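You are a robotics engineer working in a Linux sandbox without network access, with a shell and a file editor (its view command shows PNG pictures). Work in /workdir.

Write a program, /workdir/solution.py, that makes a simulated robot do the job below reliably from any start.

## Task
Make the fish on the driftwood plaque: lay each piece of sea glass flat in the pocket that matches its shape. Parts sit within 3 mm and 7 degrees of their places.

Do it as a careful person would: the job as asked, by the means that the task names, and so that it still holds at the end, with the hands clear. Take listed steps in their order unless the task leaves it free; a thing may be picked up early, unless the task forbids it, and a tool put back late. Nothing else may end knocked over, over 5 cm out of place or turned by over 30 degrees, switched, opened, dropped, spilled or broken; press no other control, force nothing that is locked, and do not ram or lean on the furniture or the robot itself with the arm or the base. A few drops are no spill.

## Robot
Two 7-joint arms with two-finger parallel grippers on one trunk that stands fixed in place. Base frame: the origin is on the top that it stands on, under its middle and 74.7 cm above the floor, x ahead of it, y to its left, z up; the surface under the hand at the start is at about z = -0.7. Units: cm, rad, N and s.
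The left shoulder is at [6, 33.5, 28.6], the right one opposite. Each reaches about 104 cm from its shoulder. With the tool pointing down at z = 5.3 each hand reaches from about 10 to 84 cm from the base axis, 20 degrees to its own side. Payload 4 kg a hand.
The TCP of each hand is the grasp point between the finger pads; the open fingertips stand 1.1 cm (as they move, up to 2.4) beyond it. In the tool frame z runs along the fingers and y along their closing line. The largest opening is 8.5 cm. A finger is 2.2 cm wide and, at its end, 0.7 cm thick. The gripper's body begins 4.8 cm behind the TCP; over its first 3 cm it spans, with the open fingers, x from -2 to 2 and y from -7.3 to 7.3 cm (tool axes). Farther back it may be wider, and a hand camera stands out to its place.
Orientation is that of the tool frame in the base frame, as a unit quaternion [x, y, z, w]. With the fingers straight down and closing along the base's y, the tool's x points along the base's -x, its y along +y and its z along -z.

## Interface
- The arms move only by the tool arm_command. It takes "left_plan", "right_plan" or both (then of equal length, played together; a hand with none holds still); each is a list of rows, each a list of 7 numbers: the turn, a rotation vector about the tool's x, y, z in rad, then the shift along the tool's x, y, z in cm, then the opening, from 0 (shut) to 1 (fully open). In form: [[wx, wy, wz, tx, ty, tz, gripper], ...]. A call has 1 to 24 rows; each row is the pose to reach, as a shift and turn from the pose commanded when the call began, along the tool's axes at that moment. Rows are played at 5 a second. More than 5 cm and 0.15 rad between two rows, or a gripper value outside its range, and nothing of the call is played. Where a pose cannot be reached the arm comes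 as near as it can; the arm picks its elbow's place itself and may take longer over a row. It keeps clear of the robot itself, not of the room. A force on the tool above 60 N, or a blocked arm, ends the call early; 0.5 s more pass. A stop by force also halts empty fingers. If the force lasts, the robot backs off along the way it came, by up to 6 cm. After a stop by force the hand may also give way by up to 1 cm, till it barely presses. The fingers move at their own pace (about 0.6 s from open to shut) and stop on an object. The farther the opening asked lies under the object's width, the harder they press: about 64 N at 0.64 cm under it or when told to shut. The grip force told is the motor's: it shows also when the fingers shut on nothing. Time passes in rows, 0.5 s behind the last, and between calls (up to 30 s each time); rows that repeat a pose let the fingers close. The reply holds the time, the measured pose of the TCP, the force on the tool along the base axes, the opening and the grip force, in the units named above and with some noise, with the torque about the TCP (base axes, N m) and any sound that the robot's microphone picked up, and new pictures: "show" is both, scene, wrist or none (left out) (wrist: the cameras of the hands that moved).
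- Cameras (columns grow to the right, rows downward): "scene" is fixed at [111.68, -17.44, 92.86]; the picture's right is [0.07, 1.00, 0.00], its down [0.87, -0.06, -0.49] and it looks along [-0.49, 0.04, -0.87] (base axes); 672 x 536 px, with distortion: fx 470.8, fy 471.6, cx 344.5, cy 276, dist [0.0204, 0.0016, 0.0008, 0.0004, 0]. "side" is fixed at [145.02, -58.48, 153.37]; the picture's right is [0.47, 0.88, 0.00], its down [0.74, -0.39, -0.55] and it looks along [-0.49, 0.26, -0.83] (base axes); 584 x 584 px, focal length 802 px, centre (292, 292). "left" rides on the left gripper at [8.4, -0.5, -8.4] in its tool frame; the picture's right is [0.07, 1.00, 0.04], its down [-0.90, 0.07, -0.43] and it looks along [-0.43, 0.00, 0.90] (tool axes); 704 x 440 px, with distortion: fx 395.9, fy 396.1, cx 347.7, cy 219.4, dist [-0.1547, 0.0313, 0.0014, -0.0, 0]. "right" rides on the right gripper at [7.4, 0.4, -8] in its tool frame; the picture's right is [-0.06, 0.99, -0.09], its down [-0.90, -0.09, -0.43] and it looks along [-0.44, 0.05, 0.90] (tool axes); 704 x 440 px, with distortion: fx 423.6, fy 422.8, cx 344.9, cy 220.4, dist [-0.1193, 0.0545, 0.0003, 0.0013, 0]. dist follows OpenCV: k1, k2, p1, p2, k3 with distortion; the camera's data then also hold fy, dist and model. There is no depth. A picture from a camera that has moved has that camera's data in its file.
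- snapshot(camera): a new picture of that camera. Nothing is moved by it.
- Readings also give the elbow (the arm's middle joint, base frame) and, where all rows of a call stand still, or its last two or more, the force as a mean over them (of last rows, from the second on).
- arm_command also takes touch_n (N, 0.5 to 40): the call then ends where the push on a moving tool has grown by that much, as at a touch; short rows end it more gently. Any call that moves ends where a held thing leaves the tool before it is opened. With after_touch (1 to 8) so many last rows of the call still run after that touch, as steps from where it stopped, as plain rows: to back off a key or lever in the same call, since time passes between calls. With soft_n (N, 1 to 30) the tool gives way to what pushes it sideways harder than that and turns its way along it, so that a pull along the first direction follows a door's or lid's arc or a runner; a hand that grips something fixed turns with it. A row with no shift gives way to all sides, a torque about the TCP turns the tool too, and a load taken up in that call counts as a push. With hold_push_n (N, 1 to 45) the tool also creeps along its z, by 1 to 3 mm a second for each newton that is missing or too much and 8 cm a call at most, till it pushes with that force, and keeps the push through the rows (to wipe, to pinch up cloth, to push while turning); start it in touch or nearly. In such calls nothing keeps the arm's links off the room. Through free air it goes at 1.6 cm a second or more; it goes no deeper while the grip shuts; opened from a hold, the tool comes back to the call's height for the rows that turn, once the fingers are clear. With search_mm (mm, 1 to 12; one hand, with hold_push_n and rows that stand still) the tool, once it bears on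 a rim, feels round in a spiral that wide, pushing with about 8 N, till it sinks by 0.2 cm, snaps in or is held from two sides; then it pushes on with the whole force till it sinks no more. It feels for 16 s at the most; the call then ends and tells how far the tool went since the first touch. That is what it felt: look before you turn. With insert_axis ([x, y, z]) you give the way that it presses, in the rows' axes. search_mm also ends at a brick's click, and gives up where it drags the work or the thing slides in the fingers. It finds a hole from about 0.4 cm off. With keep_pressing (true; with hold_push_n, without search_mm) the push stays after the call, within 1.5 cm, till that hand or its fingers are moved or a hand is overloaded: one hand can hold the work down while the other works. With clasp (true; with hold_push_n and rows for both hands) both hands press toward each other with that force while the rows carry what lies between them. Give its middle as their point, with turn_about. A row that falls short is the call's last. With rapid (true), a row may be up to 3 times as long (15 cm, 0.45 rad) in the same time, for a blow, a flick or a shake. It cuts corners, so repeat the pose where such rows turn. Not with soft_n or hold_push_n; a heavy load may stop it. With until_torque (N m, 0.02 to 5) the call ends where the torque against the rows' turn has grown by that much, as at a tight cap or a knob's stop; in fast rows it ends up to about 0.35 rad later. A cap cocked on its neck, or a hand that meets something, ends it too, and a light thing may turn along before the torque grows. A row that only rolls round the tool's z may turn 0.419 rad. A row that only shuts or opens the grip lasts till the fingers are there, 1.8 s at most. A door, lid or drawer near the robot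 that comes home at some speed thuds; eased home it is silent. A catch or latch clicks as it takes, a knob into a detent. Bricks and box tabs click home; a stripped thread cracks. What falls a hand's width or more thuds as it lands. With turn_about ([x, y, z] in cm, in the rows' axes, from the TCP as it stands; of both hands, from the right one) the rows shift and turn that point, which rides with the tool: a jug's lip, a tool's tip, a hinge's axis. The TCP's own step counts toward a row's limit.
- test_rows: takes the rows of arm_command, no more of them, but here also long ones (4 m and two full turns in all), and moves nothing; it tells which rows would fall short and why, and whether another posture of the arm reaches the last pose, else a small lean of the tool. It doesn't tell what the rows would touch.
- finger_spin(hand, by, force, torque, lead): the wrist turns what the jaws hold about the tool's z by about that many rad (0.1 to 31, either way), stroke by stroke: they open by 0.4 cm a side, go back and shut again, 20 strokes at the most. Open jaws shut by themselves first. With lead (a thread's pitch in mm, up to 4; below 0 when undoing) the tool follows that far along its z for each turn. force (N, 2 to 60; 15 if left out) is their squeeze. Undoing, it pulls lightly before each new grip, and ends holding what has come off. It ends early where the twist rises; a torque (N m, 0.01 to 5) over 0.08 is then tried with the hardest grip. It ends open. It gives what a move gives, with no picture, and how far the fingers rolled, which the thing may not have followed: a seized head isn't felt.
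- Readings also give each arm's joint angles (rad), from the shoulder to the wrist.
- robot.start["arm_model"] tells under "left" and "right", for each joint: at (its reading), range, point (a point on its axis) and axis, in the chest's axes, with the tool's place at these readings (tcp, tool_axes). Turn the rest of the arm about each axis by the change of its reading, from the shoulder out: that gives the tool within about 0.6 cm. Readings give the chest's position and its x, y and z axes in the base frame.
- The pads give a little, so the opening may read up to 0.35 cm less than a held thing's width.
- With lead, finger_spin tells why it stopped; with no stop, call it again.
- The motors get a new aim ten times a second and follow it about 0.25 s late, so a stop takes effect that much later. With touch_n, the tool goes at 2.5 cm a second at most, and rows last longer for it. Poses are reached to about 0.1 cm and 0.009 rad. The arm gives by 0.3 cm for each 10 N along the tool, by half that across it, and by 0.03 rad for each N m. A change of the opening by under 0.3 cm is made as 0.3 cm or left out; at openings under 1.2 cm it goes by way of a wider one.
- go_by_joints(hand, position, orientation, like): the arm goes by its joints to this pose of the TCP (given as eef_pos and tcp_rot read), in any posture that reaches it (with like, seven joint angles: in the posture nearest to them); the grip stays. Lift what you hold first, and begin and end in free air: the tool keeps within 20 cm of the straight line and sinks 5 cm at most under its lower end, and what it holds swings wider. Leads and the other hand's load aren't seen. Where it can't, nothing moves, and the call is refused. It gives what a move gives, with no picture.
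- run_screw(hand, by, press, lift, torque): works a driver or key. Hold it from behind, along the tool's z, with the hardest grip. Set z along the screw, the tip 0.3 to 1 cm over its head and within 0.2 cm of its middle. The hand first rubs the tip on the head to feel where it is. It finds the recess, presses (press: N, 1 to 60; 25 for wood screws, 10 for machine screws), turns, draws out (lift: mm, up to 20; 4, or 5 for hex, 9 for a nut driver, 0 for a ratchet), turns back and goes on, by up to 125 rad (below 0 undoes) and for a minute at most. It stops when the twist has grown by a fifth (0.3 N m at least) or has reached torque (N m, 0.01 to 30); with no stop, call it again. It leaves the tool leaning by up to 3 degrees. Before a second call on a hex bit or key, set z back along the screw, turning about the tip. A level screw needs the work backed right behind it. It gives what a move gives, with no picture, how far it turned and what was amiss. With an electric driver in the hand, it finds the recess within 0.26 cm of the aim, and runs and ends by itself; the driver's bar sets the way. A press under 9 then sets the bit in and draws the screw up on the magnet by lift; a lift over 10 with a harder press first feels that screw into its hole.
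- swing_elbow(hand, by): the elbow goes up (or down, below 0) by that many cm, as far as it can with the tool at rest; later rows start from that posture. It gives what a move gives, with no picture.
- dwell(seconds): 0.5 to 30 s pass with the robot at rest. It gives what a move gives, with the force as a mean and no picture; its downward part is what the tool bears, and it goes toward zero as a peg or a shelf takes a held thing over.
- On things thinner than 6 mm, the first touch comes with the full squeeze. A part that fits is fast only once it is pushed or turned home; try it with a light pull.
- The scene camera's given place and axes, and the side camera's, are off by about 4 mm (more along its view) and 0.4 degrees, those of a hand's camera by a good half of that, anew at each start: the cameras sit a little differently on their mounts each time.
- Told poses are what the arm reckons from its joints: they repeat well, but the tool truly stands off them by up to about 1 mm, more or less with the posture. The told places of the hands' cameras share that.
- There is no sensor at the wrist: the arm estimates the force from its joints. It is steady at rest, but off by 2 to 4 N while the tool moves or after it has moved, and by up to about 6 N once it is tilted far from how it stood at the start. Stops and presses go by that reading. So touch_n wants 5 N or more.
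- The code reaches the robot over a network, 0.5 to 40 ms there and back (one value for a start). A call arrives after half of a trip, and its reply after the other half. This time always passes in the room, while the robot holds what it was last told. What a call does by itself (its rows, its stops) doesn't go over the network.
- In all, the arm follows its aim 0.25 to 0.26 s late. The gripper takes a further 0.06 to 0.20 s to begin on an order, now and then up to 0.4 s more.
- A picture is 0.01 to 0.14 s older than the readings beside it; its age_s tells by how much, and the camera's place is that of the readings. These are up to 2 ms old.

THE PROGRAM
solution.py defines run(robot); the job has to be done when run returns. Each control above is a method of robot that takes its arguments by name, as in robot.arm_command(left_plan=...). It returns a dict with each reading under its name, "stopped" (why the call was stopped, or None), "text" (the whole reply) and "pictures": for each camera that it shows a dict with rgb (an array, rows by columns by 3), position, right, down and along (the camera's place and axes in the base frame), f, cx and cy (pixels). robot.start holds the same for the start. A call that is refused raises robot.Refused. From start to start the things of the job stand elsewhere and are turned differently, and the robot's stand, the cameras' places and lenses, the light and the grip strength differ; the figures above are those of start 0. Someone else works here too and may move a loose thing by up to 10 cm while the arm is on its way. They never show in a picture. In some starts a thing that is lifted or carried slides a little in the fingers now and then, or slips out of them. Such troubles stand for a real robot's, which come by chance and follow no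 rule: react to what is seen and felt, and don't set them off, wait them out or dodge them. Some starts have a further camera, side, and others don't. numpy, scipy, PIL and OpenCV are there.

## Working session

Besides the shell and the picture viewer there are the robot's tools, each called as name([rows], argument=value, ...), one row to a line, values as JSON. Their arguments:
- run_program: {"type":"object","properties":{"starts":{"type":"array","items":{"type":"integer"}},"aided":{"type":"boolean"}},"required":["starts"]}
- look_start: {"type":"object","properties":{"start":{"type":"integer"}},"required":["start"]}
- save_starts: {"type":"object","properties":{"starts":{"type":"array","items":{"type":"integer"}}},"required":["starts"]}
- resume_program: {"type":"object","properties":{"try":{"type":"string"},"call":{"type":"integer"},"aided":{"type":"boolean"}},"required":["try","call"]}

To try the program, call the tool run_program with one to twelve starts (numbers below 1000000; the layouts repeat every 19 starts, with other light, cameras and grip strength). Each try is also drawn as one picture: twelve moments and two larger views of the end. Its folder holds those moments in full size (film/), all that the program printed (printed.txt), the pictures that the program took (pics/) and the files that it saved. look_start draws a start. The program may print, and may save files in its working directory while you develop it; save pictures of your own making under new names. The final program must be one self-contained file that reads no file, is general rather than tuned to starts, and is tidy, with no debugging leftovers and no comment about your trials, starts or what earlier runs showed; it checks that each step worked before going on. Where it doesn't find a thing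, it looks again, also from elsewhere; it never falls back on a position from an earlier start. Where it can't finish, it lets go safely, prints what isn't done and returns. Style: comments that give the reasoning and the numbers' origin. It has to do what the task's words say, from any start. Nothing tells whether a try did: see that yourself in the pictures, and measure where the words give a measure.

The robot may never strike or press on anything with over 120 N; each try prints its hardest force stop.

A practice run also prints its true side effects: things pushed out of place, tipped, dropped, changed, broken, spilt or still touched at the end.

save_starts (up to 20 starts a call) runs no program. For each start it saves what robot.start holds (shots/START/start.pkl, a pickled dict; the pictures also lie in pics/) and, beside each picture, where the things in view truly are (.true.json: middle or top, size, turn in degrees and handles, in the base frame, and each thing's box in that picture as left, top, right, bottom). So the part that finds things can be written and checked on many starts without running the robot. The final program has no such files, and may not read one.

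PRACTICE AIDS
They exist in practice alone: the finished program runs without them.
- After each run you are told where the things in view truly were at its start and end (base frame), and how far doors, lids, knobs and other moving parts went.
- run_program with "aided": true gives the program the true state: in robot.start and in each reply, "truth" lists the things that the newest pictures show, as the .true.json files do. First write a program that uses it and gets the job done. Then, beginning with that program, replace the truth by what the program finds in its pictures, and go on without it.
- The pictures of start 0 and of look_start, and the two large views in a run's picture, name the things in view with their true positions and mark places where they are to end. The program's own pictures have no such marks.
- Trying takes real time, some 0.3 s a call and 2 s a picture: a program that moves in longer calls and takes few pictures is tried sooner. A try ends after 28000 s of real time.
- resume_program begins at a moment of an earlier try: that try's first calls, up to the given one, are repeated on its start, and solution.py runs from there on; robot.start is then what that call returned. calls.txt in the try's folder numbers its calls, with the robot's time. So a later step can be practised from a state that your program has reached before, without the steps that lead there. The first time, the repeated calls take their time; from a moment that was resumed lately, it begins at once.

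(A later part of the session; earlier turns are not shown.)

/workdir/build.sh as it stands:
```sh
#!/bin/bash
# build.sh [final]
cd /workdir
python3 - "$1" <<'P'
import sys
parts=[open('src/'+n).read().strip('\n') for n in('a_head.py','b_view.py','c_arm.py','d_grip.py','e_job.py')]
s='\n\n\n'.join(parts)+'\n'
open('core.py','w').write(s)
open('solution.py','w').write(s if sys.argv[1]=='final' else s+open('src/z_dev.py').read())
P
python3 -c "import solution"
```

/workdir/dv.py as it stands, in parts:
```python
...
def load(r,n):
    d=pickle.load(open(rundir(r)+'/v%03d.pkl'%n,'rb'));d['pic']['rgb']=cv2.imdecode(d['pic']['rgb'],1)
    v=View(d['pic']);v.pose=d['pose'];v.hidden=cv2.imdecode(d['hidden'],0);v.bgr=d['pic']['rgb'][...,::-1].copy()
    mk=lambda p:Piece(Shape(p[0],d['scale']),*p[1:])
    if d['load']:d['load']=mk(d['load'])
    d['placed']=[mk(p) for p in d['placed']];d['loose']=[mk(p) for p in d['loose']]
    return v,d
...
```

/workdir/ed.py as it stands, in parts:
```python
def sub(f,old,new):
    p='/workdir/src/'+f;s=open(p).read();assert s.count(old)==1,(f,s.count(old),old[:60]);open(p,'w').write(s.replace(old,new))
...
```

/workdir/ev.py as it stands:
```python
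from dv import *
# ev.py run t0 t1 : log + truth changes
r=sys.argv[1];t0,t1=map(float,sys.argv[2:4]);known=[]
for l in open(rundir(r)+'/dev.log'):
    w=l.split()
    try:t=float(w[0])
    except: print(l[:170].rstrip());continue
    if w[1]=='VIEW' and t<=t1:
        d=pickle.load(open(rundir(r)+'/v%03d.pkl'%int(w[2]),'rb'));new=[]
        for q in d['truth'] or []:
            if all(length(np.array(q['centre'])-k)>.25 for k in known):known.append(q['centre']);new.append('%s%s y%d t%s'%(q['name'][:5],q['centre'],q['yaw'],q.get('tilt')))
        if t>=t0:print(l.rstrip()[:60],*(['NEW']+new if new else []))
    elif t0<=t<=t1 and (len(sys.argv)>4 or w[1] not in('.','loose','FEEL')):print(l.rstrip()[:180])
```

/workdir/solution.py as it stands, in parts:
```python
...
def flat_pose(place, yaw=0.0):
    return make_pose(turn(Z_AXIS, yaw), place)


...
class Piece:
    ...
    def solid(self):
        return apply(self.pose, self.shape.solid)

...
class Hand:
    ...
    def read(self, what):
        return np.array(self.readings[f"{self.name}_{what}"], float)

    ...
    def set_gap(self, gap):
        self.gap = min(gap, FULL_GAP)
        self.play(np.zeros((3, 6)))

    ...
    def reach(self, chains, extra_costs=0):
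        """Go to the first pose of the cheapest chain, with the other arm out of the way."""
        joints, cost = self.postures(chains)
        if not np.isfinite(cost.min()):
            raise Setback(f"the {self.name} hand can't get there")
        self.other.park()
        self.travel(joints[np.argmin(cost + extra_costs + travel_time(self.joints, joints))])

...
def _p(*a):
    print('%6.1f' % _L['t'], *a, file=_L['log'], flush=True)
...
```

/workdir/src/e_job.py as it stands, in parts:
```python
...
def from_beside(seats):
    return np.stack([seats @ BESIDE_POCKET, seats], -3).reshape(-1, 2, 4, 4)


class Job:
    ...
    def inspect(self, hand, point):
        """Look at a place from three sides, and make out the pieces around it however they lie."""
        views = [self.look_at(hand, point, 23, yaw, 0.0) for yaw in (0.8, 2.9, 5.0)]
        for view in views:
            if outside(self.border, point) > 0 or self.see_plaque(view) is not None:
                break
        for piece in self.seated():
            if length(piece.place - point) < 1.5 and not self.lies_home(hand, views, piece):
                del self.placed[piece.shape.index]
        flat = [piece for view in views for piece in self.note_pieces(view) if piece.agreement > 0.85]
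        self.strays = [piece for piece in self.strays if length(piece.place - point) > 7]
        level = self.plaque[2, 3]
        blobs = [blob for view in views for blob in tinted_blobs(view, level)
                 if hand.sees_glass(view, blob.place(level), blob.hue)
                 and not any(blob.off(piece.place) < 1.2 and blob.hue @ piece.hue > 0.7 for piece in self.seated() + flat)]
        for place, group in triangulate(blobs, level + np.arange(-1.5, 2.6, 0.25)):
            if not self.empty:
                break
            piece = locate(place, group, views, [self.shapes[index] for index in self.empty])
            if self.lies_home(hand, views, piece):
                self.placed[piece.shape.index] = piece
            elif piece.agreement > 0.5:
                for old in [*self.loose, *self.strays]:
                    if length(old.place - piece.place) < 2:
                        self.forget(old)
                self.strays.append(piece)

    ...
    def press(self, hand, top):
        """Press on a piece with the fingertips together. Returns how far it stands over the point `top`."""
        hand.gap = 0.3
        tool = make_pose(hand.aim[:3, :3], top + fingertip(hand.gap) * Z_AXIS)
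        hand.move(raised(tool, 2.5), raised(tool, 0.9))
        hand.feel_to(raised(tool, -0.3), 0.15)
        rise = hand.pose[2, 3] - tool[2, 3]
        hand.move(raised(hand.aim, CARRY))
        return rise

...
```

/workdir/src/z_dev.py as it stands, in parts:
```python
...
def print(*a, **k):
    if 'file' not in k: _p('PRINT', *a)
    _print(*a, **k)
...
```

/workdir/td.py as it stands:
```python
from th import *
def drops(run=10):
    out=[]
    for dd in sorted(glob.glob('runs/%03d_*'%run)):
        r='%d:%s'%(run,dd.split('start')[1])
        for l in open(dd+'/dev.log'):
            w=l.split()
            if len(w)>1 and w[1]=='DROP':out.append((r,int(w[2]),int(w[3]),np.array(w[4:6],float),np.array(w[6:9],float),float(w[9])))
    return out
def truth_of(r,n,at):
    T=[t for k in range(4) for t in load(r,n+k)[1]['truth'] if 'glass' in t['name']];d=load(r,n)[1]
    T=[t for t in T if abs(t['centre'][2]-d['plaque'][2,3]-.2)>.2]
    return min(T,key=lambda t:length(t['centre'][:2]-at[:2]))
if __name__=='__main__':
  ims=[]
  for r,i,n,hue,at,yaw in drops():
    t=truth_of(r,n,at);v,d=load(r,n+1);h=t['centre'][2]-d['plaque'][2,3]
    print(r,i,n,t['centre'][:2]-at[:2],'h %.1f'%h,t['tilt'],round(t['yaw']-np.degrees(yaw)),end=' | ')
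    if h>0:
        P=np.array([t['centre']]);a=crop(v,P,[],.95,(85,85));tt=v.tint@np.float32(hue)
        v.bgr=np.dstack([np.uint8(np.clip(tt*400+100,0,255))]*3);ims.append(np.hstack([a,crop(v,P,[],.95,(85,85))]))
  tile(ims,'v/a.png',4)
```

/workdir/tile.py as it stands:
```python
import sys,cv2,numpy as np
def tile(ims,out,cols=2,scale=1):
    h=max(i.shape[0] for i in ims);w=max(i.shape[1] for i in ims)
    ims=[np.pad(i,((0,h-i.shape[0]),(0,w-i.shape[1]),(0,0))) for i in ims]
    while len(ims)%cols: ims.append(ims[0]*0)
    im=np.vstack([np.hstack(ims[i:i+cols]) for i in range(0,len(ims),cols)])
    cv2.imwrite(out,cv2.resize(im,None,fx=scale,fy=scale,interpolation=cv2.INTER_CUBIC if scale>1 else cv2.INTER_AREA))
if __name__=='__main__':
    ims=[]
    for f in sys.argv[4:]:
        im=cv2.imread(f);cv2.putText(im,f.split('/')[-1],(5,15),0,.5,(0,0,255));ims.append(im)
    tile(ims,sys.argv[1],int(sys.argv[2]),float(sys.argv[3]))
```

```bash
cd /workdir && cat ed.py && python3 - <<'P'
from ed import *
sub('e_job.py','''        """Press on a piece with the fingertips together. Returns how far it stands over the point `top`."""
        hand.gap = 0.3
''','''        """Press on a piece with both fingertips. Returns how far it stands over the point `top`."""
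        hand.gap = 1.25         # half the narrowest piece's width
''')
sub('e_job.py','''            elif piece.agreement > 0.5:
''','''            elif piece.agreement > 0.5 and piece.solid[:, 2].min() > self.room.ground - 0.3:
''')
P
./build.sh
cat > inj.py <<'P'

# ---- dev only: open the fingers over the plaque
_fp = Job.find_pocket; _rng = None; _cnt = [0]
def _find_pocket(self, hand):
    global _rng
    if _rng is None: _rng = np.random.default_rng(int(abs(self.plaque[0, 3]) * 1000))
    if len(self.placed) >= (1, 4, 6, 8, 99)[_cnt[0]]:
        _cnt[0] += 1
        seat = flat_pose([*_rng.uniform(-3, 3, 2), 0]) @ self.plaque @ hand.load.shape.home @ flat_pose([0, 0, 0], _rng.uniform(-.4, .4)) @ np.linalg.inv(hand.load.pose)
        hand.reach(from_beside(seat)); _p('PRINT INJECT')
        hand.set_gap(hand.read('finger_gap') + 0.3)
    return _fp(self, hand)
Job.find_pocket = _find_pocket
P
cat inj.py >> solution.py; python3 -c "import solution"
```

```text
def sub(f,old,new):
    p='/workdir/src/'+f;s=open(p).read();assert s.count(old)==1,(f,s.count(old),old[:60]);open(p,'w').write(s.replace(old,new))
def between(f,a,b,new):
    p='/workdir/src/'+f;s=open(p).read();assert s.count(a)==1,(f,s.count(a),a);i=s.index(a);j=s.index(b,i+1) if b else len(s);open(p,'w').write(s[:i]+new+s[j:])
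```

run_program(starts=[12,13,14,20], aided=true)

```text
start 12: the program ran to its end; ended at 876 s after 375 calls; force stops 0; side effects: none; picture: runs/012_start12/film.png
truly, at the start (base frame, cm): sea glass piece middle [28.7, 17.2, 0.7], turned 102.0 degrees; sea glass piece middle [18.0, -49.0, 0.7], turned -97.0 degrees; sea glass piece middle [22.1, 11.3, 0.7], turned 118.0 degrees; sea glass piece middle [50.3, -12.2, 0.7], turned 34.0 degrees; sea glass piece middle [20.4, 22.9, 0.7], turned 134.0 degrees; sea glass piece middle [37.8, 14.9, 0.7], turned -121.0 degrees; sea glass piece middle [18.3, -24.1, 0.7], turned -162.0 degrees; sea glass piece middle [9.8, 21.0, 0.7], turned 166.0 degrees; sea glass piece middle [47.8, -23.7, 0.7], turned 33.0 degrees; sea glass piece middle [32.2, -31.5, 0.7], turned 151.0 degrees; plant saucer middle [54.7, 36.3, 1.5], turned -61.0 degrees; pottery shard middle [34.1, 27.1, 0.4], turned -64.0 degrees; driftwood plaque middle [30.9, -8.7, 1.0], turned -83.0 degrees; pottery shard middle [48.6, -46.3, 0.3], turned 19.0 degrees; mug middle [64.9, -44.2, 4.9], turned -69.0 degrees
truly, at the end (base frame, cm): sea glass piece middle [29.7, 1.8, 2.1], turned -83.0 degrees; sea glass piece middle [30.2, -2.4, 2.1], turned -83.0 degrees; sea glass piece middle [30.6, -5.7, 2.1], turned -83.0 degrees; sea glass piece middle [31.0, -8.9, 2.1], turned -83.0 degrees; sea glass piece middle [31.6, -12.9, 2.1], turned -83.0 degrees; sea glass piece middle [34.6, -17.9, 2.1], turned -83.0 degrees; sea glass piece middle [29.6, -18.4, 2.1], turned -83.0 degrees; sea glass piece middle [36.1, -6.7, 2.1], turned -83.0 degrees; sea glass piece middle [25.3, -6.4, 2.1], turned -84.0 degrees; sea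 glass piece middle [34.8, 3.1, 2.1], turned -84.0 degrees
the rear slice slipped out of the fingers
the bubble slipped out of the fingers
the head slipped out of the fingers
the back fin slipped out of the fingers
The fish is complete.
sim 876 s, real 709 s, cpu 53 s

start 13: the program ran to its end; ended at 787 s after 365 calls; force stops 0; side effects: none; picture: runs/012_start13/film.png
truly, at the start (base frame, cm): sea glass piece middle [33.9, 56.1, 0.6], turned -146.0 degrees; sea glass piece middle [47.7, -25.6, 0.6], turned -83.0 degrees; sea glass piece middle [58.2, 18.8, 0.6], turned 93.0 degrees; sea glass piece middle [31.0, -25.9, 0.6], turned -57.0 degrees; sea glass piece middle [39.7, 28.0, 0.6], turned 158.0 degrees; sea glass piece middle [13.0, 23.0, 0.6], turned -142.0 degrees; sea glass piece middle [19.9, -17.3, 0.6], turned -144.0 degrees; sea glass piece middle [12.7, -21.3, 0.6], turned 128.0 degrees; sea glass piece middle [49.1, 28.8, 0.6], turned 131.0 degrees; sea glass piece middle [18.0, -1.2, 0.6], turned 23.0 degrees; driftwood plaque middle [35.2, 8.1, 0.9], turned -103.0 degrees; pottery shard middle [58.3, 40.2, 0.2], turned 128.0 degrees
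truly, at the end (base frame, cm): sea glass piece middle [37.8, 18.7, 2.1], turned -104.0 degrees; sea glass piece middle [36.8, 14.4, 2.1], turned -103.0 degrees; sea glass piece middle [35.9, 11.1, 2.1], turned -103.0 degrees; sea glass piece middle [35.1, 7.8, 2.1], turned -103.0 degrees; sea glass piece middle [34.3, 3.8, 2.1], turned -103.0 degrees; sea glass piece middle [35.6, -2.2, 2.1], turned -103.0 degrees; sea glass piece middle [30.4, -0.8, 2.1], turned -103.0 degrees; sea glass piece middle [40.9, 8.1, 2.1], turned -103.0 degrees; sea glass piece middle [30.5, 12.2, 2.1], turned -105.0 degrees; sea glass piece middle [43.1, 18.0, 2.1], turned -103.0 degrees
the rear slice slipped out of the fingers
the rear slice slipped out of the fingers
the head slipped out of the fingers
the back fin slipped out of the fingers
the bubble slipped out of the fingers
The fish is complete.
sim 786 s, real 640 s, cpu 50 s

start 14: the program ran to its end; ended at 853 s after 409 calls; force stops 0; side effects: none; picture: runs/012_start14/film.png
truly, at the start (base frame, cm): sea glass piece middle [38.0, 18.0, 0.5], turned 137.0 degrees; sea glass piece middle [9.5, -11.0, 0.5], turned -109.0 degrees; sea glass piece middle [52.3, 17.6, 0.5], turned -128.0 degrees; sea glass piece middle [52.3, -6.2, 0.5], turned 125.0 degrees; sea glass piece middle [38.3, 25.8, 0.5], turned -33.0 degrees; sea glass piece middle [41.9, -46.0, 0.5], turned -59.0 degrees; sea glass piece middle [4.0, -15.1, 0.5], turned -173.0 degrees; sea glass piece middle [22.4, -28.4, 0.5], turned 62.0 degrees; sea glass piece middle [3.2, -23.2, 0.5], turned -151.0 degrees; sea glass piece middle [7.3, 9.3, 0.5], turned -87.0 degrees; pottery shard middle [45.2, 26.0, 0.1], turned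 -68.0 degrees; driftwood plaque middle [35.4, -5.6, 0.8], turned -103.0 degrees; pottery shard middle [42.2, -38.2, 0.1], turned 89.0 degrees; plant saucer middle [72.4, 37.0, 1.2], turned -107.0 degrees
truly, at the end (base frame, cm): sea glass piece middle [38.3, 5.5, 2.0], turned -104.0 degrees; sea glass piece middle [37.1, 0.9, 2.0], turned -103.0 degrees; sea glass piece middle [36.3, -2.4, 2.0], turned -103.0 degrees; sea glass piece middle [35.5, -5.7, 2.0], turned -104.0 degrees; sea glass piece middle [34.5, -10.2, 2.0], turned -103.0 degrees; sea glass piece middle [35.9, -16.2, 2.0], turned -103.0 degrees; sea glass piece middle [30.5, -14.8, 2.0], turned -103.0 degrees; sea glass piece middle [41.4, -5.6, 2.0], turned -104.0 degrees; sea glass piece middle [30.6, -1.2, 2.0], turned -104.0 degrees; sea glass piece middle [43.8, 4.8, 2.0], turned -104.0 degrees
the tail root slipped out of the fingers
the tail root slipped out of the fingers
the tail root slipped out of the fingers
the fingers met something on the way down to the tail root
the fingers didn't close on the tail root as planned
the head slipped out of the fingers
the rear slice slipped out of the fingers
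the rear slice doesn't sink into its pocket
the bubble slipped out of the fingers
The fish is complete.
sim 853 s, real 726 s, cpu 55 s

start 20: the program ran to its end; ended at 805 s after 379 calls; force stops 0; side effects: none; picture: runs/012_start20/film.png
truly, at the start (base frame, cm): sea glass piece middle [27.2, -23.8, 0.3], turned 54.0 degrees; sea glass piece middle [13.5, 2.7, 0.3], turned 85.0 degrees; sea glass piece middle [46.4, 20.4, 0.3], turned 177.0 degrees; sea glass piece middle [55.4, -2.5, 0.3], turned -26.0 degrees; sea glass piece middle [14.9, 26.3, 0.3], turned -148.0 degrees; sea glass piece middle [30.3, -10.0, 0.3], turned 150.0 degrees; sea glass piece middle [8.9, 13.0, 0.3], turned 102.0 degrees; sea glass piece middle [14.3, 55.9, 0.3], turned 43.0 degrees; sea glass piece middle [53.2, 16.0, 0.3], turned 54.0 degrees; sea glass piece middle [45.4, 35.3, 0.3], turned -140.0 degrees; driftwood plaque middle [33.2, 11.1, 0.6], turned -80.0 degrees; pottery shard middle [35.7, 44.5, 0.0], turned -46.0 degrees; pottery shard middle [49.3, -25.2, 0.0], turned -93.0 degrees; plant saucer middle [53.3, 52.5, 0.9], turned -71.0 degrees
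truly, at the end (base frame, cm): sea glass piece middle [31.3, 21.9, 1.8], turned -80.0 degrees; sea glass piece middle [32.2, 17.5, 1.8], turned -80.0 degrees; sea glass piece middle [32.6, 14.3, 1.8], turned -79.0 degrees; sea glass piece middle [33.2, 10.9, 1.8], turned -80.0 degrees; sea glass piece middle [34.0, 6.8, 1.8], turned -80.0 degrees; sea glass piece middle [37.5, 1.9, 1.8], turned -80.0 degrees; sea glass piece middle [32.2, 1.1, 1.8], turned -80.0 degrees; sea glass piece middle [38.4, 13.4, 1.8], turned -80.0 degrees; sea glass piece middle [27.1, 13.0, 1.8], turned -81.0 degrees; sea glass piece middle [36.6, 23.5, 1.8], turned -81.0 degrees
the bubble slipped out of the fingers
the upper tail fin slipped out of the fingers
the upper tail fin slipped out of the fingers
the back fin slipped out of the fingers
the tail root slipped out of the fingers
The fish is complete.
sim 805 s, real 657 s, cpu 50 s
```

```bash
cd /workdir && python3 rep.py 12 | sed 's/look_after<[a-z_<]*//g' | cut -c1-420
```

```text
== runs/012_start12
   (30.92 -8.70 2.07 -83.1) scale 0.9463 [0.052 0.041 0.082 0.08  0.032 0.089]
  69 #6 l c4.2 h.85/+8 p.91 h.99/-6 Z-4 T-19 home.98/6
  99 #3 l c6.1 h.97/-0 !107.3 INJECT !109.0 the rear slice slipped out of the fingers p.80 !137.5 #3 (29.52 -5.55 2.58 -76.5) tilt 8 agree 0.78 t1.9 c.18/35 !137.5  [29.645 -5.387 2.069] 
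 148 #3 l RELAY lean 0.00 c48.0
 172 #3 l c3.0 h.87/-2 p.92 h.71/-3 Z-1 T-15 home.86/9
 203 #5 l c4.4 h.78/+6 p.93 h.72/-6 Z+5 T-11 home.84/9
 233 #8 l c7.7 h.88/-1 p.91 h.91/-9 Z+3 T-14 home.70/5
 268 #9 l c6.0 h.90/-0 !279.0 INJECT !280.4 the bubble slipped out of the fingers p.89 !310.4 #9 (31.94 3.08 2.51 -73.1) tilt 2 agree 0.85 t1.2 c.06/58 !310.4  [31.786 3.234 2.069] s
 323 #9 l RELAY lean 0.00 c51.3
 344 #9 l c8.8 h.94/+1 p.97 h.90/-1 Z+6 T-11 home.84/6
 370 #2 l c9.0 h.91/+1 p.87 h.99/-8 Z+2 T-14 home.97/4
 404 #0 l c9.3 h.89/+0 !418.2 INJECT !419.5 the head slipped out of the fingers p.85 !445.3 #0 (30.29 4.23 2.47 -74.1) tilt 2 agree 0.89 t0.7 c.60/71 !445.3 #4 (34.82 3.31 1.91 142.1) tilt 94 agree 0.48 t0.5 c.33/67 !445.3  [30.55 5.534 2.069] st
 455 #0 l RELAY lean 0.00 c48.6 !496.6 #7 (34.83 3.05 2.04 -52.2) tilt 102 agree 0.49 t0.6 c.00/0 !496.6  [32.479 15.046 2.06
 504 #0 l c2.0 h.81/+5 p.93 h.87/+4 Z+2 T-13 home.95/1
 539 #4 r c10.6 h.80/+2 p.90 h.94/-3 Z-3 T-21 home.96/5
 581 #7 r c15.0 h.89/+1 !592.4 INJECT !593.5 the back fin slipped out of the fingers p.85 !623.0 #7 (32.16 -11.25 3.78 -110.6) tilt 38 agree 0.48 t0.5 c.01/13 !623.0 #1 (34.75 3.18 2.21 -15.8) tilt 132 agree 0.40 t0.3 c.06/5 !623.0  [ 32.383 -11.324 2.069
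 636 #1 r RELAY lean -0.30 c49.0
 668 #1 l c8.7 h.92/+3 p.96 h.90/-3 Z+1 T-13 home.93/4 p.85 !725.0 #7 (32.41 -11.27 3.31 -104.6) tilt 6 agree 0.44 t0.2 c.09/28 !725.0 #7 (34.96 2.90 2.49 15.7) tilt 40 agree 0.38 t0.2 c.02/32 !725.0 search<fill_pockets<persist [24.111 0.128 2.069] strays [] empty [7] p.84 !754.9 #7 (32.24 -11.33 4.71 97.7) tilt 99 agree 0.35 t0.2 c.29/103 !754.9 search<fill_pockets<persist [ 26.384 -18.937 2.069] strays [] empty [7 
 824 #7 l RELAY lean 0.00 c48.6
 843 #7 l c9.2 h.96/-1 p.95 h.71/-6 Z+1 T-17 home.90/10 p.82 c.90/3 c.81/2 c.00/4 c.96/8 c.95/5 c.98/2 p.98 c.96/10 c.83/3 c.98/8 c.85/4 !875.7 The fish is complete.
== runs/012_start13
   (35.25 8.02 2.06 -103.5) scale 0.9780 [0.067 0.03  0.063 0.081 0.048 0.063]
  80 #6 l c2.6 h.90/+4 p.88 h.91/-1 Z-8 T-21 home.88/8
 110 #3 l c5.0 h.94/+3 !118.9 INJECT !120.0 the rear slice slipped out of the fingers p.83 !143.4 #3 (35.25 8.49 2.58 -128.6) tilt 14 agree 0.74 t2.0 c.45/42 !143.4  [35.543 9.502 2.057] s
 152 #3 l RELAY lean 0.00 c46.9 !155.3 the rear slice slipped out of the fingers p.85 !189.3 #3 (35.25 8.23 2.69 -123.2) tilt 2 agree 0.74 t2.0 c.46/13 !189.3  [35.608 8.333 2.057] s
 201 #3 l RELAY lean 0.00 c51.8
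 226 #1 l c8.3 h.84/+9 p.99 h.93/+2 Z-11 T-18 home.98/5
 257 #3 l c8.5 h.99/+5 p.95 h.83/+0 Z-5 T-18 home.94/2
 283 #4 l c8.2 h.94/+2 p.95 h.83/-0 Z+0 T-17 home.94/4
 319 #0 l c6.8 h.86/+7 !328.8 INJECT !329.9 the head slipped out of the fingers p.79 !362.8 #0 (34.29 11.60 3.13 -109.0) tilt 15 agree 0.73 t1.2 c.67/51 !362.8  [33.847 14.04 2.057] s
 371 #0 l RELAY lean 0.15 c49.9
 394 #2 l c10.3 h.92/+6 p.95 h.95/-7 Z-7 T-18 home.96/1
 429 #8 l c9.8 h.95/-2 p.99 h.91/+8 Z-1 T-22 home.89/8
 462 #7 l c10.8 h.96/+2 !470.8 INJECT !471.9 the back fin slipped out of the fingers p.89 !504.9 #7 (41.28 1.17 2.75 -112.3) tilt 1 agree 0.73 t0.9 c.27/87 !504.9  [41.391 1.21 2.057] st
 516 #7 l RELAY lean 0.00 c49.9
 534 #7 l c8.7 h.89/+5 p.92 h.80/+0 Z-6 T-20 home.89/8
 568 #0 r c7.9 h.87/+4 p.95 h.81/+7 Z-6 T-24 home.94/6
 596 #9 r c17.0 h.97/+2 !605.8 INJECT !607.3 the bubble slipped out of the fingers !639.6  [40.742 23.404 2.057] 
 652 #5 l RELAY lean -0.60 c52.9
 679 #5 r c4.7 h.81/-2 p.86 h.77/+10 Z-4 T-24 home.90/10
 722 #9 l RELAY lean -2.09 c106.0
 755 #9 l c1.4 h.95/+3 p.99 h.74/-4 Z-4 T-18 home.73/5 p.99 c.81/6 c.94/10 c.83/9 c.94/2 c.99/6 c.75/6 p.86 c.89/6 c.87/11 c.78/7 c.99/9 !786.5 The fish is complete.
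== runs/012_start14
   (35.46 -5.60 1.71 -103.5) scale 1.0171 [0.014 0.05  0.052 0.044 0.014 0.024]
  70 #1 l c4.1 h.85/+2 p.88 h.94/+2 Z-5 T+1 home.91/12
  97 #4 l c2.8 !100.6 the tail root slipped out of the fingers
 113 #4 l c3.0 h.85/+3 !119.1 INJECT !120.4 the tail root slipped out of the fingers p.80 !147.2 #4 (51.69 -6.43 0.75 -132.7) tilt 19 agree 0.52 t1.6 c.02/50 !147.2 #4 (31.90 -4.66 2.44 -39.2) tilt 1 agree 0.83 t1.7 c.29/19 !147.2  [33.155 -4.527 1.712] 
 158 #4 l RELAY lean 0.00 c46.3 !163.1 the tail root slipped out of the fingers
 175 #4 l RELAY lean -0.15 c79.0 !175.0 the fingers met something on the way down to the tail root
 191 #4 l RELAY lean 0.15 c69.4 !192.7 the fingers didn't close on the tail root as planned
 206 #6 l c2.7 h.89/-1 p.86 h.93/-1 Z-4 T+2 home.95/8
 234 #2 l c5.7 h.93/+2 p.89 h.96/+2 Z-1 T+3 home.98/2
 263 #7 l c10.8 h.86/+6 p.96 h.64/+1 Z-2 T+2 home.85/11
 298 #0 l c7.7 h.93/-2 !310.5 INJECT !311.6 the head slipped out of the fingers p.78 !345.7 #0 (37.20 5.70 2.36 15.7) tilt 173 agree 0.79 t1.2 c.36/32 !345.7  [35.996 3.34 1.712] st
 364 #0 r RELAY lean -2.09 c80.5
 395 #0 r c7.0 h.81/+3 p.96 h.51/+9 Z+31 Z+24 T+3 home.83/4
 432 #5 r c8.8 h.73/-1 p.94 h.69/-2 Z-4 T+4 home.75/9
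 462 #3 r c7.6 h.85/+4 !472.6 INJECT !473.9 the rear slice slipped out of the fingers p.88 !502.2 #3 (35.64 -6.57 2.57 -121.1) tilt 5 agree 0.65 t0.7 c.41/47 !502.2  [35.944 -6.953 1.712] 
 512 #3 r RELAY lean 0.00 c50.1
 532 #3 r c8.2 h.94/+2 p.93 h.67/+4 Z+92 Z+98 p.93 h.75/+2 Z+85 Z+92 Z+91 Z+41 Z+90 Z+40 !562.3 the rear slice doesn't sink into its pocket
 581 #3 r c8.8 h.90/-1 p.94 h.86/+6 Z-5 T+6 home.87/6
 611 #4 r c10.1 h.83/+1 p.92 h.83/-2 Z-7 T+4 home.90/8
 646 #9 r RELAY lean -0.30 c56.6
 667 #9 r c1.9 h.92/+2 !673.1 INJECT !674.4 the bubble slipped out of the fingers p.84 !707.1 #9 (44.42 1.54 2.45 -92.3) tilt 5 agree 0.65 t0.5 c.13/56 !707.1  [44.6 1.55 1.712] stra
 714 #9 r RELAY lean 0.00 c51.9
 734 #9 r c6.7 h.95/+7 p.91 h.86/+6 Z+9 T+4 home.74/1
 764 #8 r RELAY lean -0.60 c66.3
 789 #8 r c7.0 h.97/+1 p.84 h.93/-0 Z-9 T-3 home.92/9 p.98 c.90/7 c.89/4 c.86/7 c.90/5 c.53/7 p.00 c.79/4 !845.5 check_fish<fill_pockets<persist [43.843 4.712 1.915] strays [] empty [ c.76/4 p.89 c.94/9 c.92/8 c.83/8 c.92/7 !852.8 The fish is complete.
== runs/012_start20
   (33.15 11.18 1.68 -80.2) scale 0.9751 [0.046 0.016 0.036 0.021 0.016 0.029]
  70 #3 l c4.5 h.92/+6 p.95 h.77/-2 Z-2 T-9 home.90/9
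  99 #9 l c4.7 h.95/+4 !106.9 INJECT !108.2 the bubble slipped out of the fingers !132.9  [36.804 29.328 1.683] 
 142 #8 l c9.7 h.97/+5 p.97 h.89/+13 Z+0 T-8 home.95/3
 174 #2 l c7.0 h.92/-1 p.97 h.85/-5 Z-2 T-8 home.97/2
 207 #0 l c10.4 h.87/+5 p.91 h.89/+2 Z-7 T-10 home.98/5
 243 #5 l c6.8 h.80/+5 !254.3 INJECT !255.6 the upper tail fin slipped out of the fingers p.85 !284.9 #5 (29.93 2.45 2.32 -62.3) tilt 2 agree 0.85 t1.1 c.30/21 !284.9  [29.963 2.36 1.683] st
 294 #5 l RELAY lean 0.00 c49.5 !296.5 the upper tail fin slipped out of the fingers p.87 !326.9 #5 (29.69 2.36 2.32 -66.6) tilt 2 agree 0.90 t1.3 c.31/22 !326.9 #4 (15.10 2.55 0.88 91.0) tilt 47 agree 0.40 t0.9 c.11/50 !326.9  [29.154 2.858 1.683] s
 338 #5 l RELAY lean 0.00 c55.9
 359 #5 l c8.2 h.65/+7 p.96 h.76/+7 Z+1 T-7 home.99/9
 392 #6 r c11.3 h.85/+4 p.96 h.75/-12 Z+12 T-15 home.97/10
 433 #7 l c33.6 h.83/-2 !442.3 INJECT !443.4 the back fin slipped out of the fingers p.85 !469.0 #7 (37.38 14.15 2.30 -65.1) tilt 18 agree 0.64 t0.8 c.33/61 !469.0  [35.24 14.731 1.683] s
 479 #7 l RELAY lean 0.00 c49.1
 498 #7 l c7.4 h.82/+9 p.94 h.81/+4 Z-2 T-6 home.83/6
 525 #1 l RELAY lean -0.30 c51.6
 559 #1 r c7.5 h.84/-1 p.98 h.82/+4 Z-5 T-12 home.99/7
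 591 #4 r RELAY lean -0.45 c52.1
 614 #4 r c6.1 h.80/+6 !623.0 INJECT !624.4 the tail root slipped out of the fingers p.94 !654.9 #4 (35.94 -0.18 2.92 -100.4) tilt 18 agree 0.83 t0.5 c.43/23 !654.9  [35.127 1.113 1.683] s
 664 #4 r RELAY lean 0.00 c49.0
 684 #4 r c7.7 h.91/+5 p.86 h.89/+1 Z+5 T-3 home.90/5
 712 #9 r RELAY lean 3.44 c138.9
 737 #9 r RELAY lean -2.09 c104.1
 768 #9 r c14.4 h.92/+2 p.98 h.84/+10 Z-3 T-10 home.86/2 p.00 c.84/4 c.93/8 c.95/3 c.89/5 c.94/7 c.79/4 p.00 c.69/7 c.96/7 c.94/7 c.92/5 !804.7 The fish is complete.
```

```bash
cd /workdir && python3 ev.py 12:12 590 830 | cut -c1-250 | grep -v "fit_plaque\|search_pl"; cat dv.py
```

```text
 592.4 PRINT INJECT
 593.5 PRINT the back fin slipped out of the fingers
 597.7 VIEW 71 look_after<recover<persist<fill_pockets<persi NEW sea g[32.4, -11.0, 3.5] y-105 t0
 597.7 seen v71 t0.1
 607.8 VIEW 72 look_at<inspect<look_after<recover<persist<fi
 615.5 VIEW 73 look_at<inspect<look_after<recover<persist<fi
 623.0 VIEW 74 look_at<inspect<look_after<recover<persist<fi
 623.0 seen v72 t0.1
 623.0 seen v73 t0.1
 623.0 seen v74 t0.1
 623.0 locate #7 (32.16 -11.25 3.78 -110.6) tilt 38 agree 0.48 t0.5
 623.0 fit_glass refit<lies_home<inspect<look_after<recover<persist v72 agree 0.01 vis 1.00 [-0.101  0.077 -0.001 -0.006 -0.003  0.025]
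 623.0 locate #1 (34.75 3.18 2.21 -15.8) tilt 132 agree 0.40 t0.3
 623.0 fit_glass refit<lies_home<inspect<look_after<recover<persist v72 agree 0.06 vis 0.99 [-0.044  0.012  0.021  0.003 -0.018  0.022]
 623.0 INSPECTED look_after<recover<persist<fill_pockets<persist [ 32.383 -11.324   2.069] strays [] empty [1, 7]
 623.0 PLAN #1 right cost 55.0 w 5.39 gripcost 3.6 lean -0.30 t0.2 grasp (17.51 -49.15 2.62 -102.2) RELAY
 633.0 VIEW 75 approach<move_a_piece<fill_pockets<persist
 633.0 seen v75 t0.1 #1(17.72 -48.89 0.80 -97.5):1.00
 633.0 PLAN #1 right cost 49.0 w 5.39 gripcost 3.6 lean -0.30 t0.2 grasp (18.02 -49.12 2.62 -102.7) RELAY
 652.2 VIEW 76 look_after<set_down<move_a_piece<fill_pockets NEW sea g[29.3, -32.8, 0.7] y-55 t0
 652.2 seen v76 t0.1 #1(28.98 -32.95 0.80 -55.5):1.00
 652.2 PLAN #1 left cost 17.9 w 5.58 gripcost 0.0 lean 0.00 t0.1 grasp (29.25 -32.98 2.75 -48.3)
 664.5 VIEW 77 approach<move_a_piece<fill_pockets<persist
 664.5 seen v77 t0.1 #1(29.18 -32.94 0.80 -55.4):1.00
 664.5 PLAN #1 left cost 8.7 w 5.58 gripcost 0.0 lean 0.00 t0.1 grasp (29.46 -32.97 2.75 -48.3)
 671.8 VIEW 78 lay_in<move_a_piece<fill_pockets<persist NEW sea g[29.3, -32.8, 4.9] y-55 t0
 671.8 fit_glass measure_load<lay_in<move_a_piece<fill_pockets<pers v78 agree 0.92 vis 1.00 [ 0.033  0.015  0.002  0.     0.    -0.001]
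 677.9 VIEW 79 find_pocket<lay_in<move_a_piece<fill_pockets< NEW sea g[29.1, 1.7, 5.1] y-83 t0
 677.9 fit_glass measure_load<find_pocket<lay_in<move_a_piece<fill_ v79 agree 0.90 vis 1.00 [-0.03   0.018  0.002 -0.     0.001 -0.006]
 691.1 VIEW 80 lay_in<move_a_piece<fill_pockets<persist NEW sea g[30.2, -2.4, 2.1] y-83 t0
 691.1 fit_glass refit<lies_home<lay_in<move_a_piece<fill_pockets<p v80 agree 0.93 vis 1.00 [ 0.008 -0.038 -0.001 -0.    -0.     0.006]
 696.0 VIEW 81 search<fill_pockets<persist
 696.0 VIEW 82 search<fill_pockets<persist
 697.1 VIEW 83 search<fill_pockets<persist
 698.0 VIEW 84 search<fill_pockets<persist
 698.0 seen v81 t0.2 #7(-16.38 52.97 0.80 -178.2):0.85
 698.0 seen v82 t0.2 #7(53.59 33.25 0.80 112.5):0.66 #7(58.04 34.33 0.80 -113.8):0.66
 698.0 seen v83 t0.1 #7(34.27 26.86 0.80 -59.7):0.52
 698.0 seen v84 t0.1
 704.9 VIEW 85 look_at<search<fill_pockets<persist
 704.9 seen v85 t0.1
 709.6 VIEW 86 look_at<inspect<search<fill_pockets<persist
 717.5 VIEW 87 look_at<inspect<search<fill_pockets<persist
 725.0 VIEW 88 look_at<inspect<search<fill_pockets<persist
 725.0 seen v86 t0.1
 725.0 seen v87 t0.1
 725.0 seen v88 t0.1
 725.0 locate #7 (32.41 -11.27 3.31 -104.6) tilt 6 agree 0.44 t0.2
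 725.0 fit_glass refit<lies_home<inspect<search<fill_pockets<persis v86 agree 0.09 vis 0.88 [-0.124  0.166 -0.186 -0.03  -0.017 -0.004]
 725.0 locate #7 (34.96 2.90 2.49 15.7) tilt 40 agree 0.38 t0.2
 725.0 fit_glass refit<lies_home<inspect<search<fill_pockets<persis v86 agree 0.02 vis 0.88 [-0.229 -0.197 -0.108 -0.015  0.006 -0.014]
 725.0 INSPECTED search<fill_pockets<persist [24.111  0.128  2.069] strays [] empty [7]
 739.4 VIEW 89 look_at<inspect<search<fill_pockets<persist
 747.3 VIEW 90 look_at<inspect<search<fill_pockets<persist
 754.9 VIEW 91 look_at<inspect<search<fill_pockets<persist
 754.9 seen v89 t0.1
 754.9 seen v90 t0.1
 754.9 seen v91 t0.1
 754.9 locate #7 (32.24 -11.33 4.71 97.7) tilt 99 agree 0.35 t0.2
 754.9 fit_glass refit<lies_home<inspect<search<fill_pockets<persis v89 agree 0.29 vis 0.33 [-0.951  0.067  0.377  0.212  0.139  0.084]
 754.9 INSPECTED search<fill_pockets<persist [ 26.384 -18.937   2.069] strays [] empty [7]
 769.3 VIEW 92 look_at<inspect<search<fill_pockets<persist
 777.3 VIEW 93 look_at<inspect<search<fill_pockets<persist
 784.9 VIEW 94 look_at<inspect<search<fill_pockets<persist
 784.9 seen v92 t0.1
 784.9 seen v93 t0.1
 784.9 seen v94 t0.1
 784.9 INSPECTED search<fill_pockets<persist [ 37.847 -17.57    2.069] strays [] empty [7]
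 799.0 VIEW 95 look_at<inspect<search<fill_pockets<persist
 807.0 VIEW 96 look_at<inspect<search<fill_pockets<persist
 814.5 VIEW 97 look_at<inspect<search<fill_pockets<persist
 814.5 VIEW 98 see_plaque<inspect<search<fill_pockets<persis
 814.5 VIEW 99 see_plaque<inspect<search<fill_pockets<persis
 814.5 seen v95 t0.1
 814.5 seen v96 t0.1
 814.5 seen v97 t0.1
 814.5 locate #7 (32.21 -11.16 3.46 -105.5) tilt 1 agree 0.73 t0.2
 814.5 fit_glass refit<lies_home<inspect<search<fill_pockets<persis v95 agree 0.00 vis 1.00 [0. 0. 0. 0. 0. 0.]
 814.5 INSPECTED search<fill_pockets<persist [35.574  1.495  2.069] strays [7] empty [7]
 814.5 PLAN #7 left cost 48.6 w 4.75 gripcost 0.0 lean 0.00 t1.0 grasp (32.33 -10.98 5.57 -21.1) RELAY
import pickle,glob,sys
from core import *
from tile import tile
np.set_printoptions(precision=3,suppress=True,linewidth=200)
def rundir(r):
    r=str(r).split(':');return sorted(glob.glob('runs/%03d_start%s'%(int(r[0]),r[1] if len(r)>1 else '*')))[0]
def load(r,n):
    d=pickle.load(open(rundir(r)+'/v%03d.pkl'%n,'rb'));d['pic']['rgb']=cv2.imdecode(d['pic']['rgb'],1)
    v=View(d['pic']);v.pose=d['pose'];v.hidden=cv2.imdecode(d['hidden'],0);v.bgr=d['pic']['rgb'][...,::-1].copy()
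    mk=lambda p:Piece(Shape(p[0],d['scale']),*p[1:])
    if d['load']:d['load']=mk(d['load'])
    d['placed']=[mk(p) for p in d['placed']];d['loose']=[mk(p) for p in d['loose']]
    return v,d
def masked(v):
    im=v.bgr.copy();cv2.drawContours(im,cv2.findContours(v.hidden,cv2.RETR_LIST,cv2.CHAIN_APPROX_NONE)[0],-1,(255,0,255));return im
def draw(im,v,pts,col=(0,0,255),hull=True,k=1,o=(0,0)):
    p=np.float32((v.project(pts)-o+.5)*k-.5)
    if hull:p=cv2.convexHull(p)
    cv2.polylines(im,[np.int32(p*16)],True,col,1,cv2.LINE_AA,4)
if __name__=='__main__':
    r=sys.argv[1];ims=[]
    for n in sys.argv[4:]:
        v,d=load(r,int(n));im=masked(v) if int(n)>0 else v.bgr
        if d['load']:draw(im,v,apply(d['tool']@d['load'].pose,d['load'].shape.solid))
        cv2.putText(im,n+' '+d['who'],(5,18),0,.6,(0,0,255),2);ims.append(im)
    tile(ims,'v/a.png',int(sys.argv[2]),float(sys.argv[3]))
```

```bash
cd /workdir && python3 dv.py 12:12 2 1 71 72 73 74
```

```text
(no output)
```

View /workdir/v/a.png

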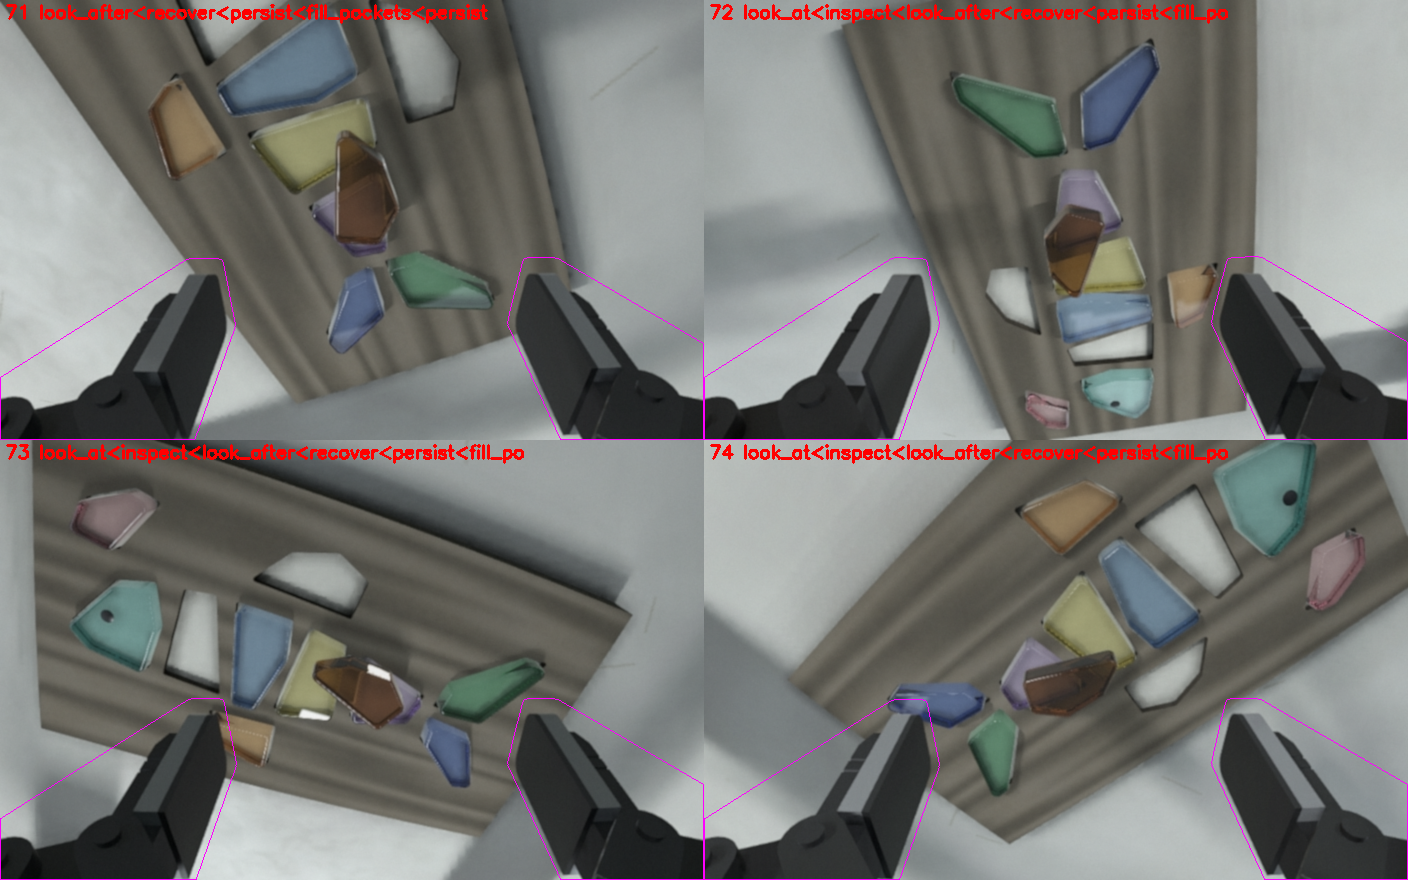

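```bash
cd /workdir && cat tl2.py; cat ev.py; python3 - <<'P'
from dv import *
v,d=load('12:12',73)
print(d['truth'][0] if isinstance(d['truth'],list) else d['truth'])
P
```

```text
from td import *
def white(r,hand):
    for n in views(r,'look_at<calib'):
        v,d=load(r,n)
        if d['hand']==hand:break
    return np.median(sample(v.tint,v.project(apply(d['plaque'],at_height([centroid(q)*d['scale'] for q in RIMS],-.3)))),0)
def depth(v,pt,hue,w): return np.median((sample(v.tint,v.project(pt+at_height(.5*compass(8),0)))-w)@hue)
if __name__=='__main__':
  F=[];T=[];H=[]
  for r,i,n,hue,at,yaw in drops():
    V=[load(r,n+k)[0] for k in(1,2,3)];d=load(r,n+1)[1];top=d['plaque'][2,3];w=white(r,d['hand'])
    tr=[t for k in range(4) for t in load(r,n+k)[1]['truth'] if 'glass' in t['name']]
    S=[Shape(k,d['scale']) for k in range(10) if k not in[p.shape.index for p in d['placed']]]
    for pl,g in triangulate([b for v in V for b in tinted_blobs(v,top)],top+np.arange(-1.5,2.6,.25)):
        if length(pl[:2]-at[:2])>9:continue
        dep=np.median([depth(b.view,b.place(top),b.hue,w) for b in g])
        if min(length(t['centre']-pl) for t in tr)>1.2:F.append((dep,locate(pl,g,V,S).agreement if len(F)%3==0 or dep>.04 else np.nan))
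        else:T.append(dep)
    for p in d['placed']:
        p=replace(p,pose=d['plaque']@p.shape.home)
        if length(p.place[:2]-at[:2])<7:q=refit(p,V,ANYHOW);H.append([q.agreement,*step_between(p.pose,q.pose),np.degrees(tilt_of(q.pose)),q.solid[:,2].max()-p.solid[:,2].max()])
  F=np.array(F);print('false',len(F),np.nanpercentile(F,[50,90,100],0).T,F[F[:,0]>.04].T,'true depth',np.sort(T)[:6]);H=np.array(H);print(len(H),H.mean(0),H.std(0),H.min(0),H.max(0),sep='\n')
from dv import *
# ev.py run t0 t1 : log + truth changes
r=sys.argv[1];t0,t1=map(float,sys.argv[2:4]);known=[]
for l in open(rundir(r)+'/dev.log'):
    w=l.split()
    try:t=float(w[0])
    except: print(l[:170].rstrip());continue
    if w[1]=='VIEW' and t<=t1:
        d=pickle.load(open(rundir(r)+'/v%03d.pkl'%int(w[2]),'rb'));new=[]
        for q in d['truth'] or []:
            if all(length(np.array(q['centre'])-k)>.25 for k in known):known.append(q['centre']);new.append('%s%s y%d t%s'%(q['name'][:5],q['centre'],q['yaw'],q.get('tilt')))
        if t>=t0:print(l.rstrip()[:60],*(['NEW']+new if new else []))
    elif t0<=t<=t1 and (len(sys.argv)>4 or w[1] not in('.','loose','FEEL')):print(l.rstrip()[:180])
{'name': 'sea glass piece', 'centre': [29.7, 1.8, 2.1], 'size': [4.6, 4.8, 1.3], 'yaw': -83.0, 'tilt': 0, 'foot_top_z': [1.4, 2.8]}
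```

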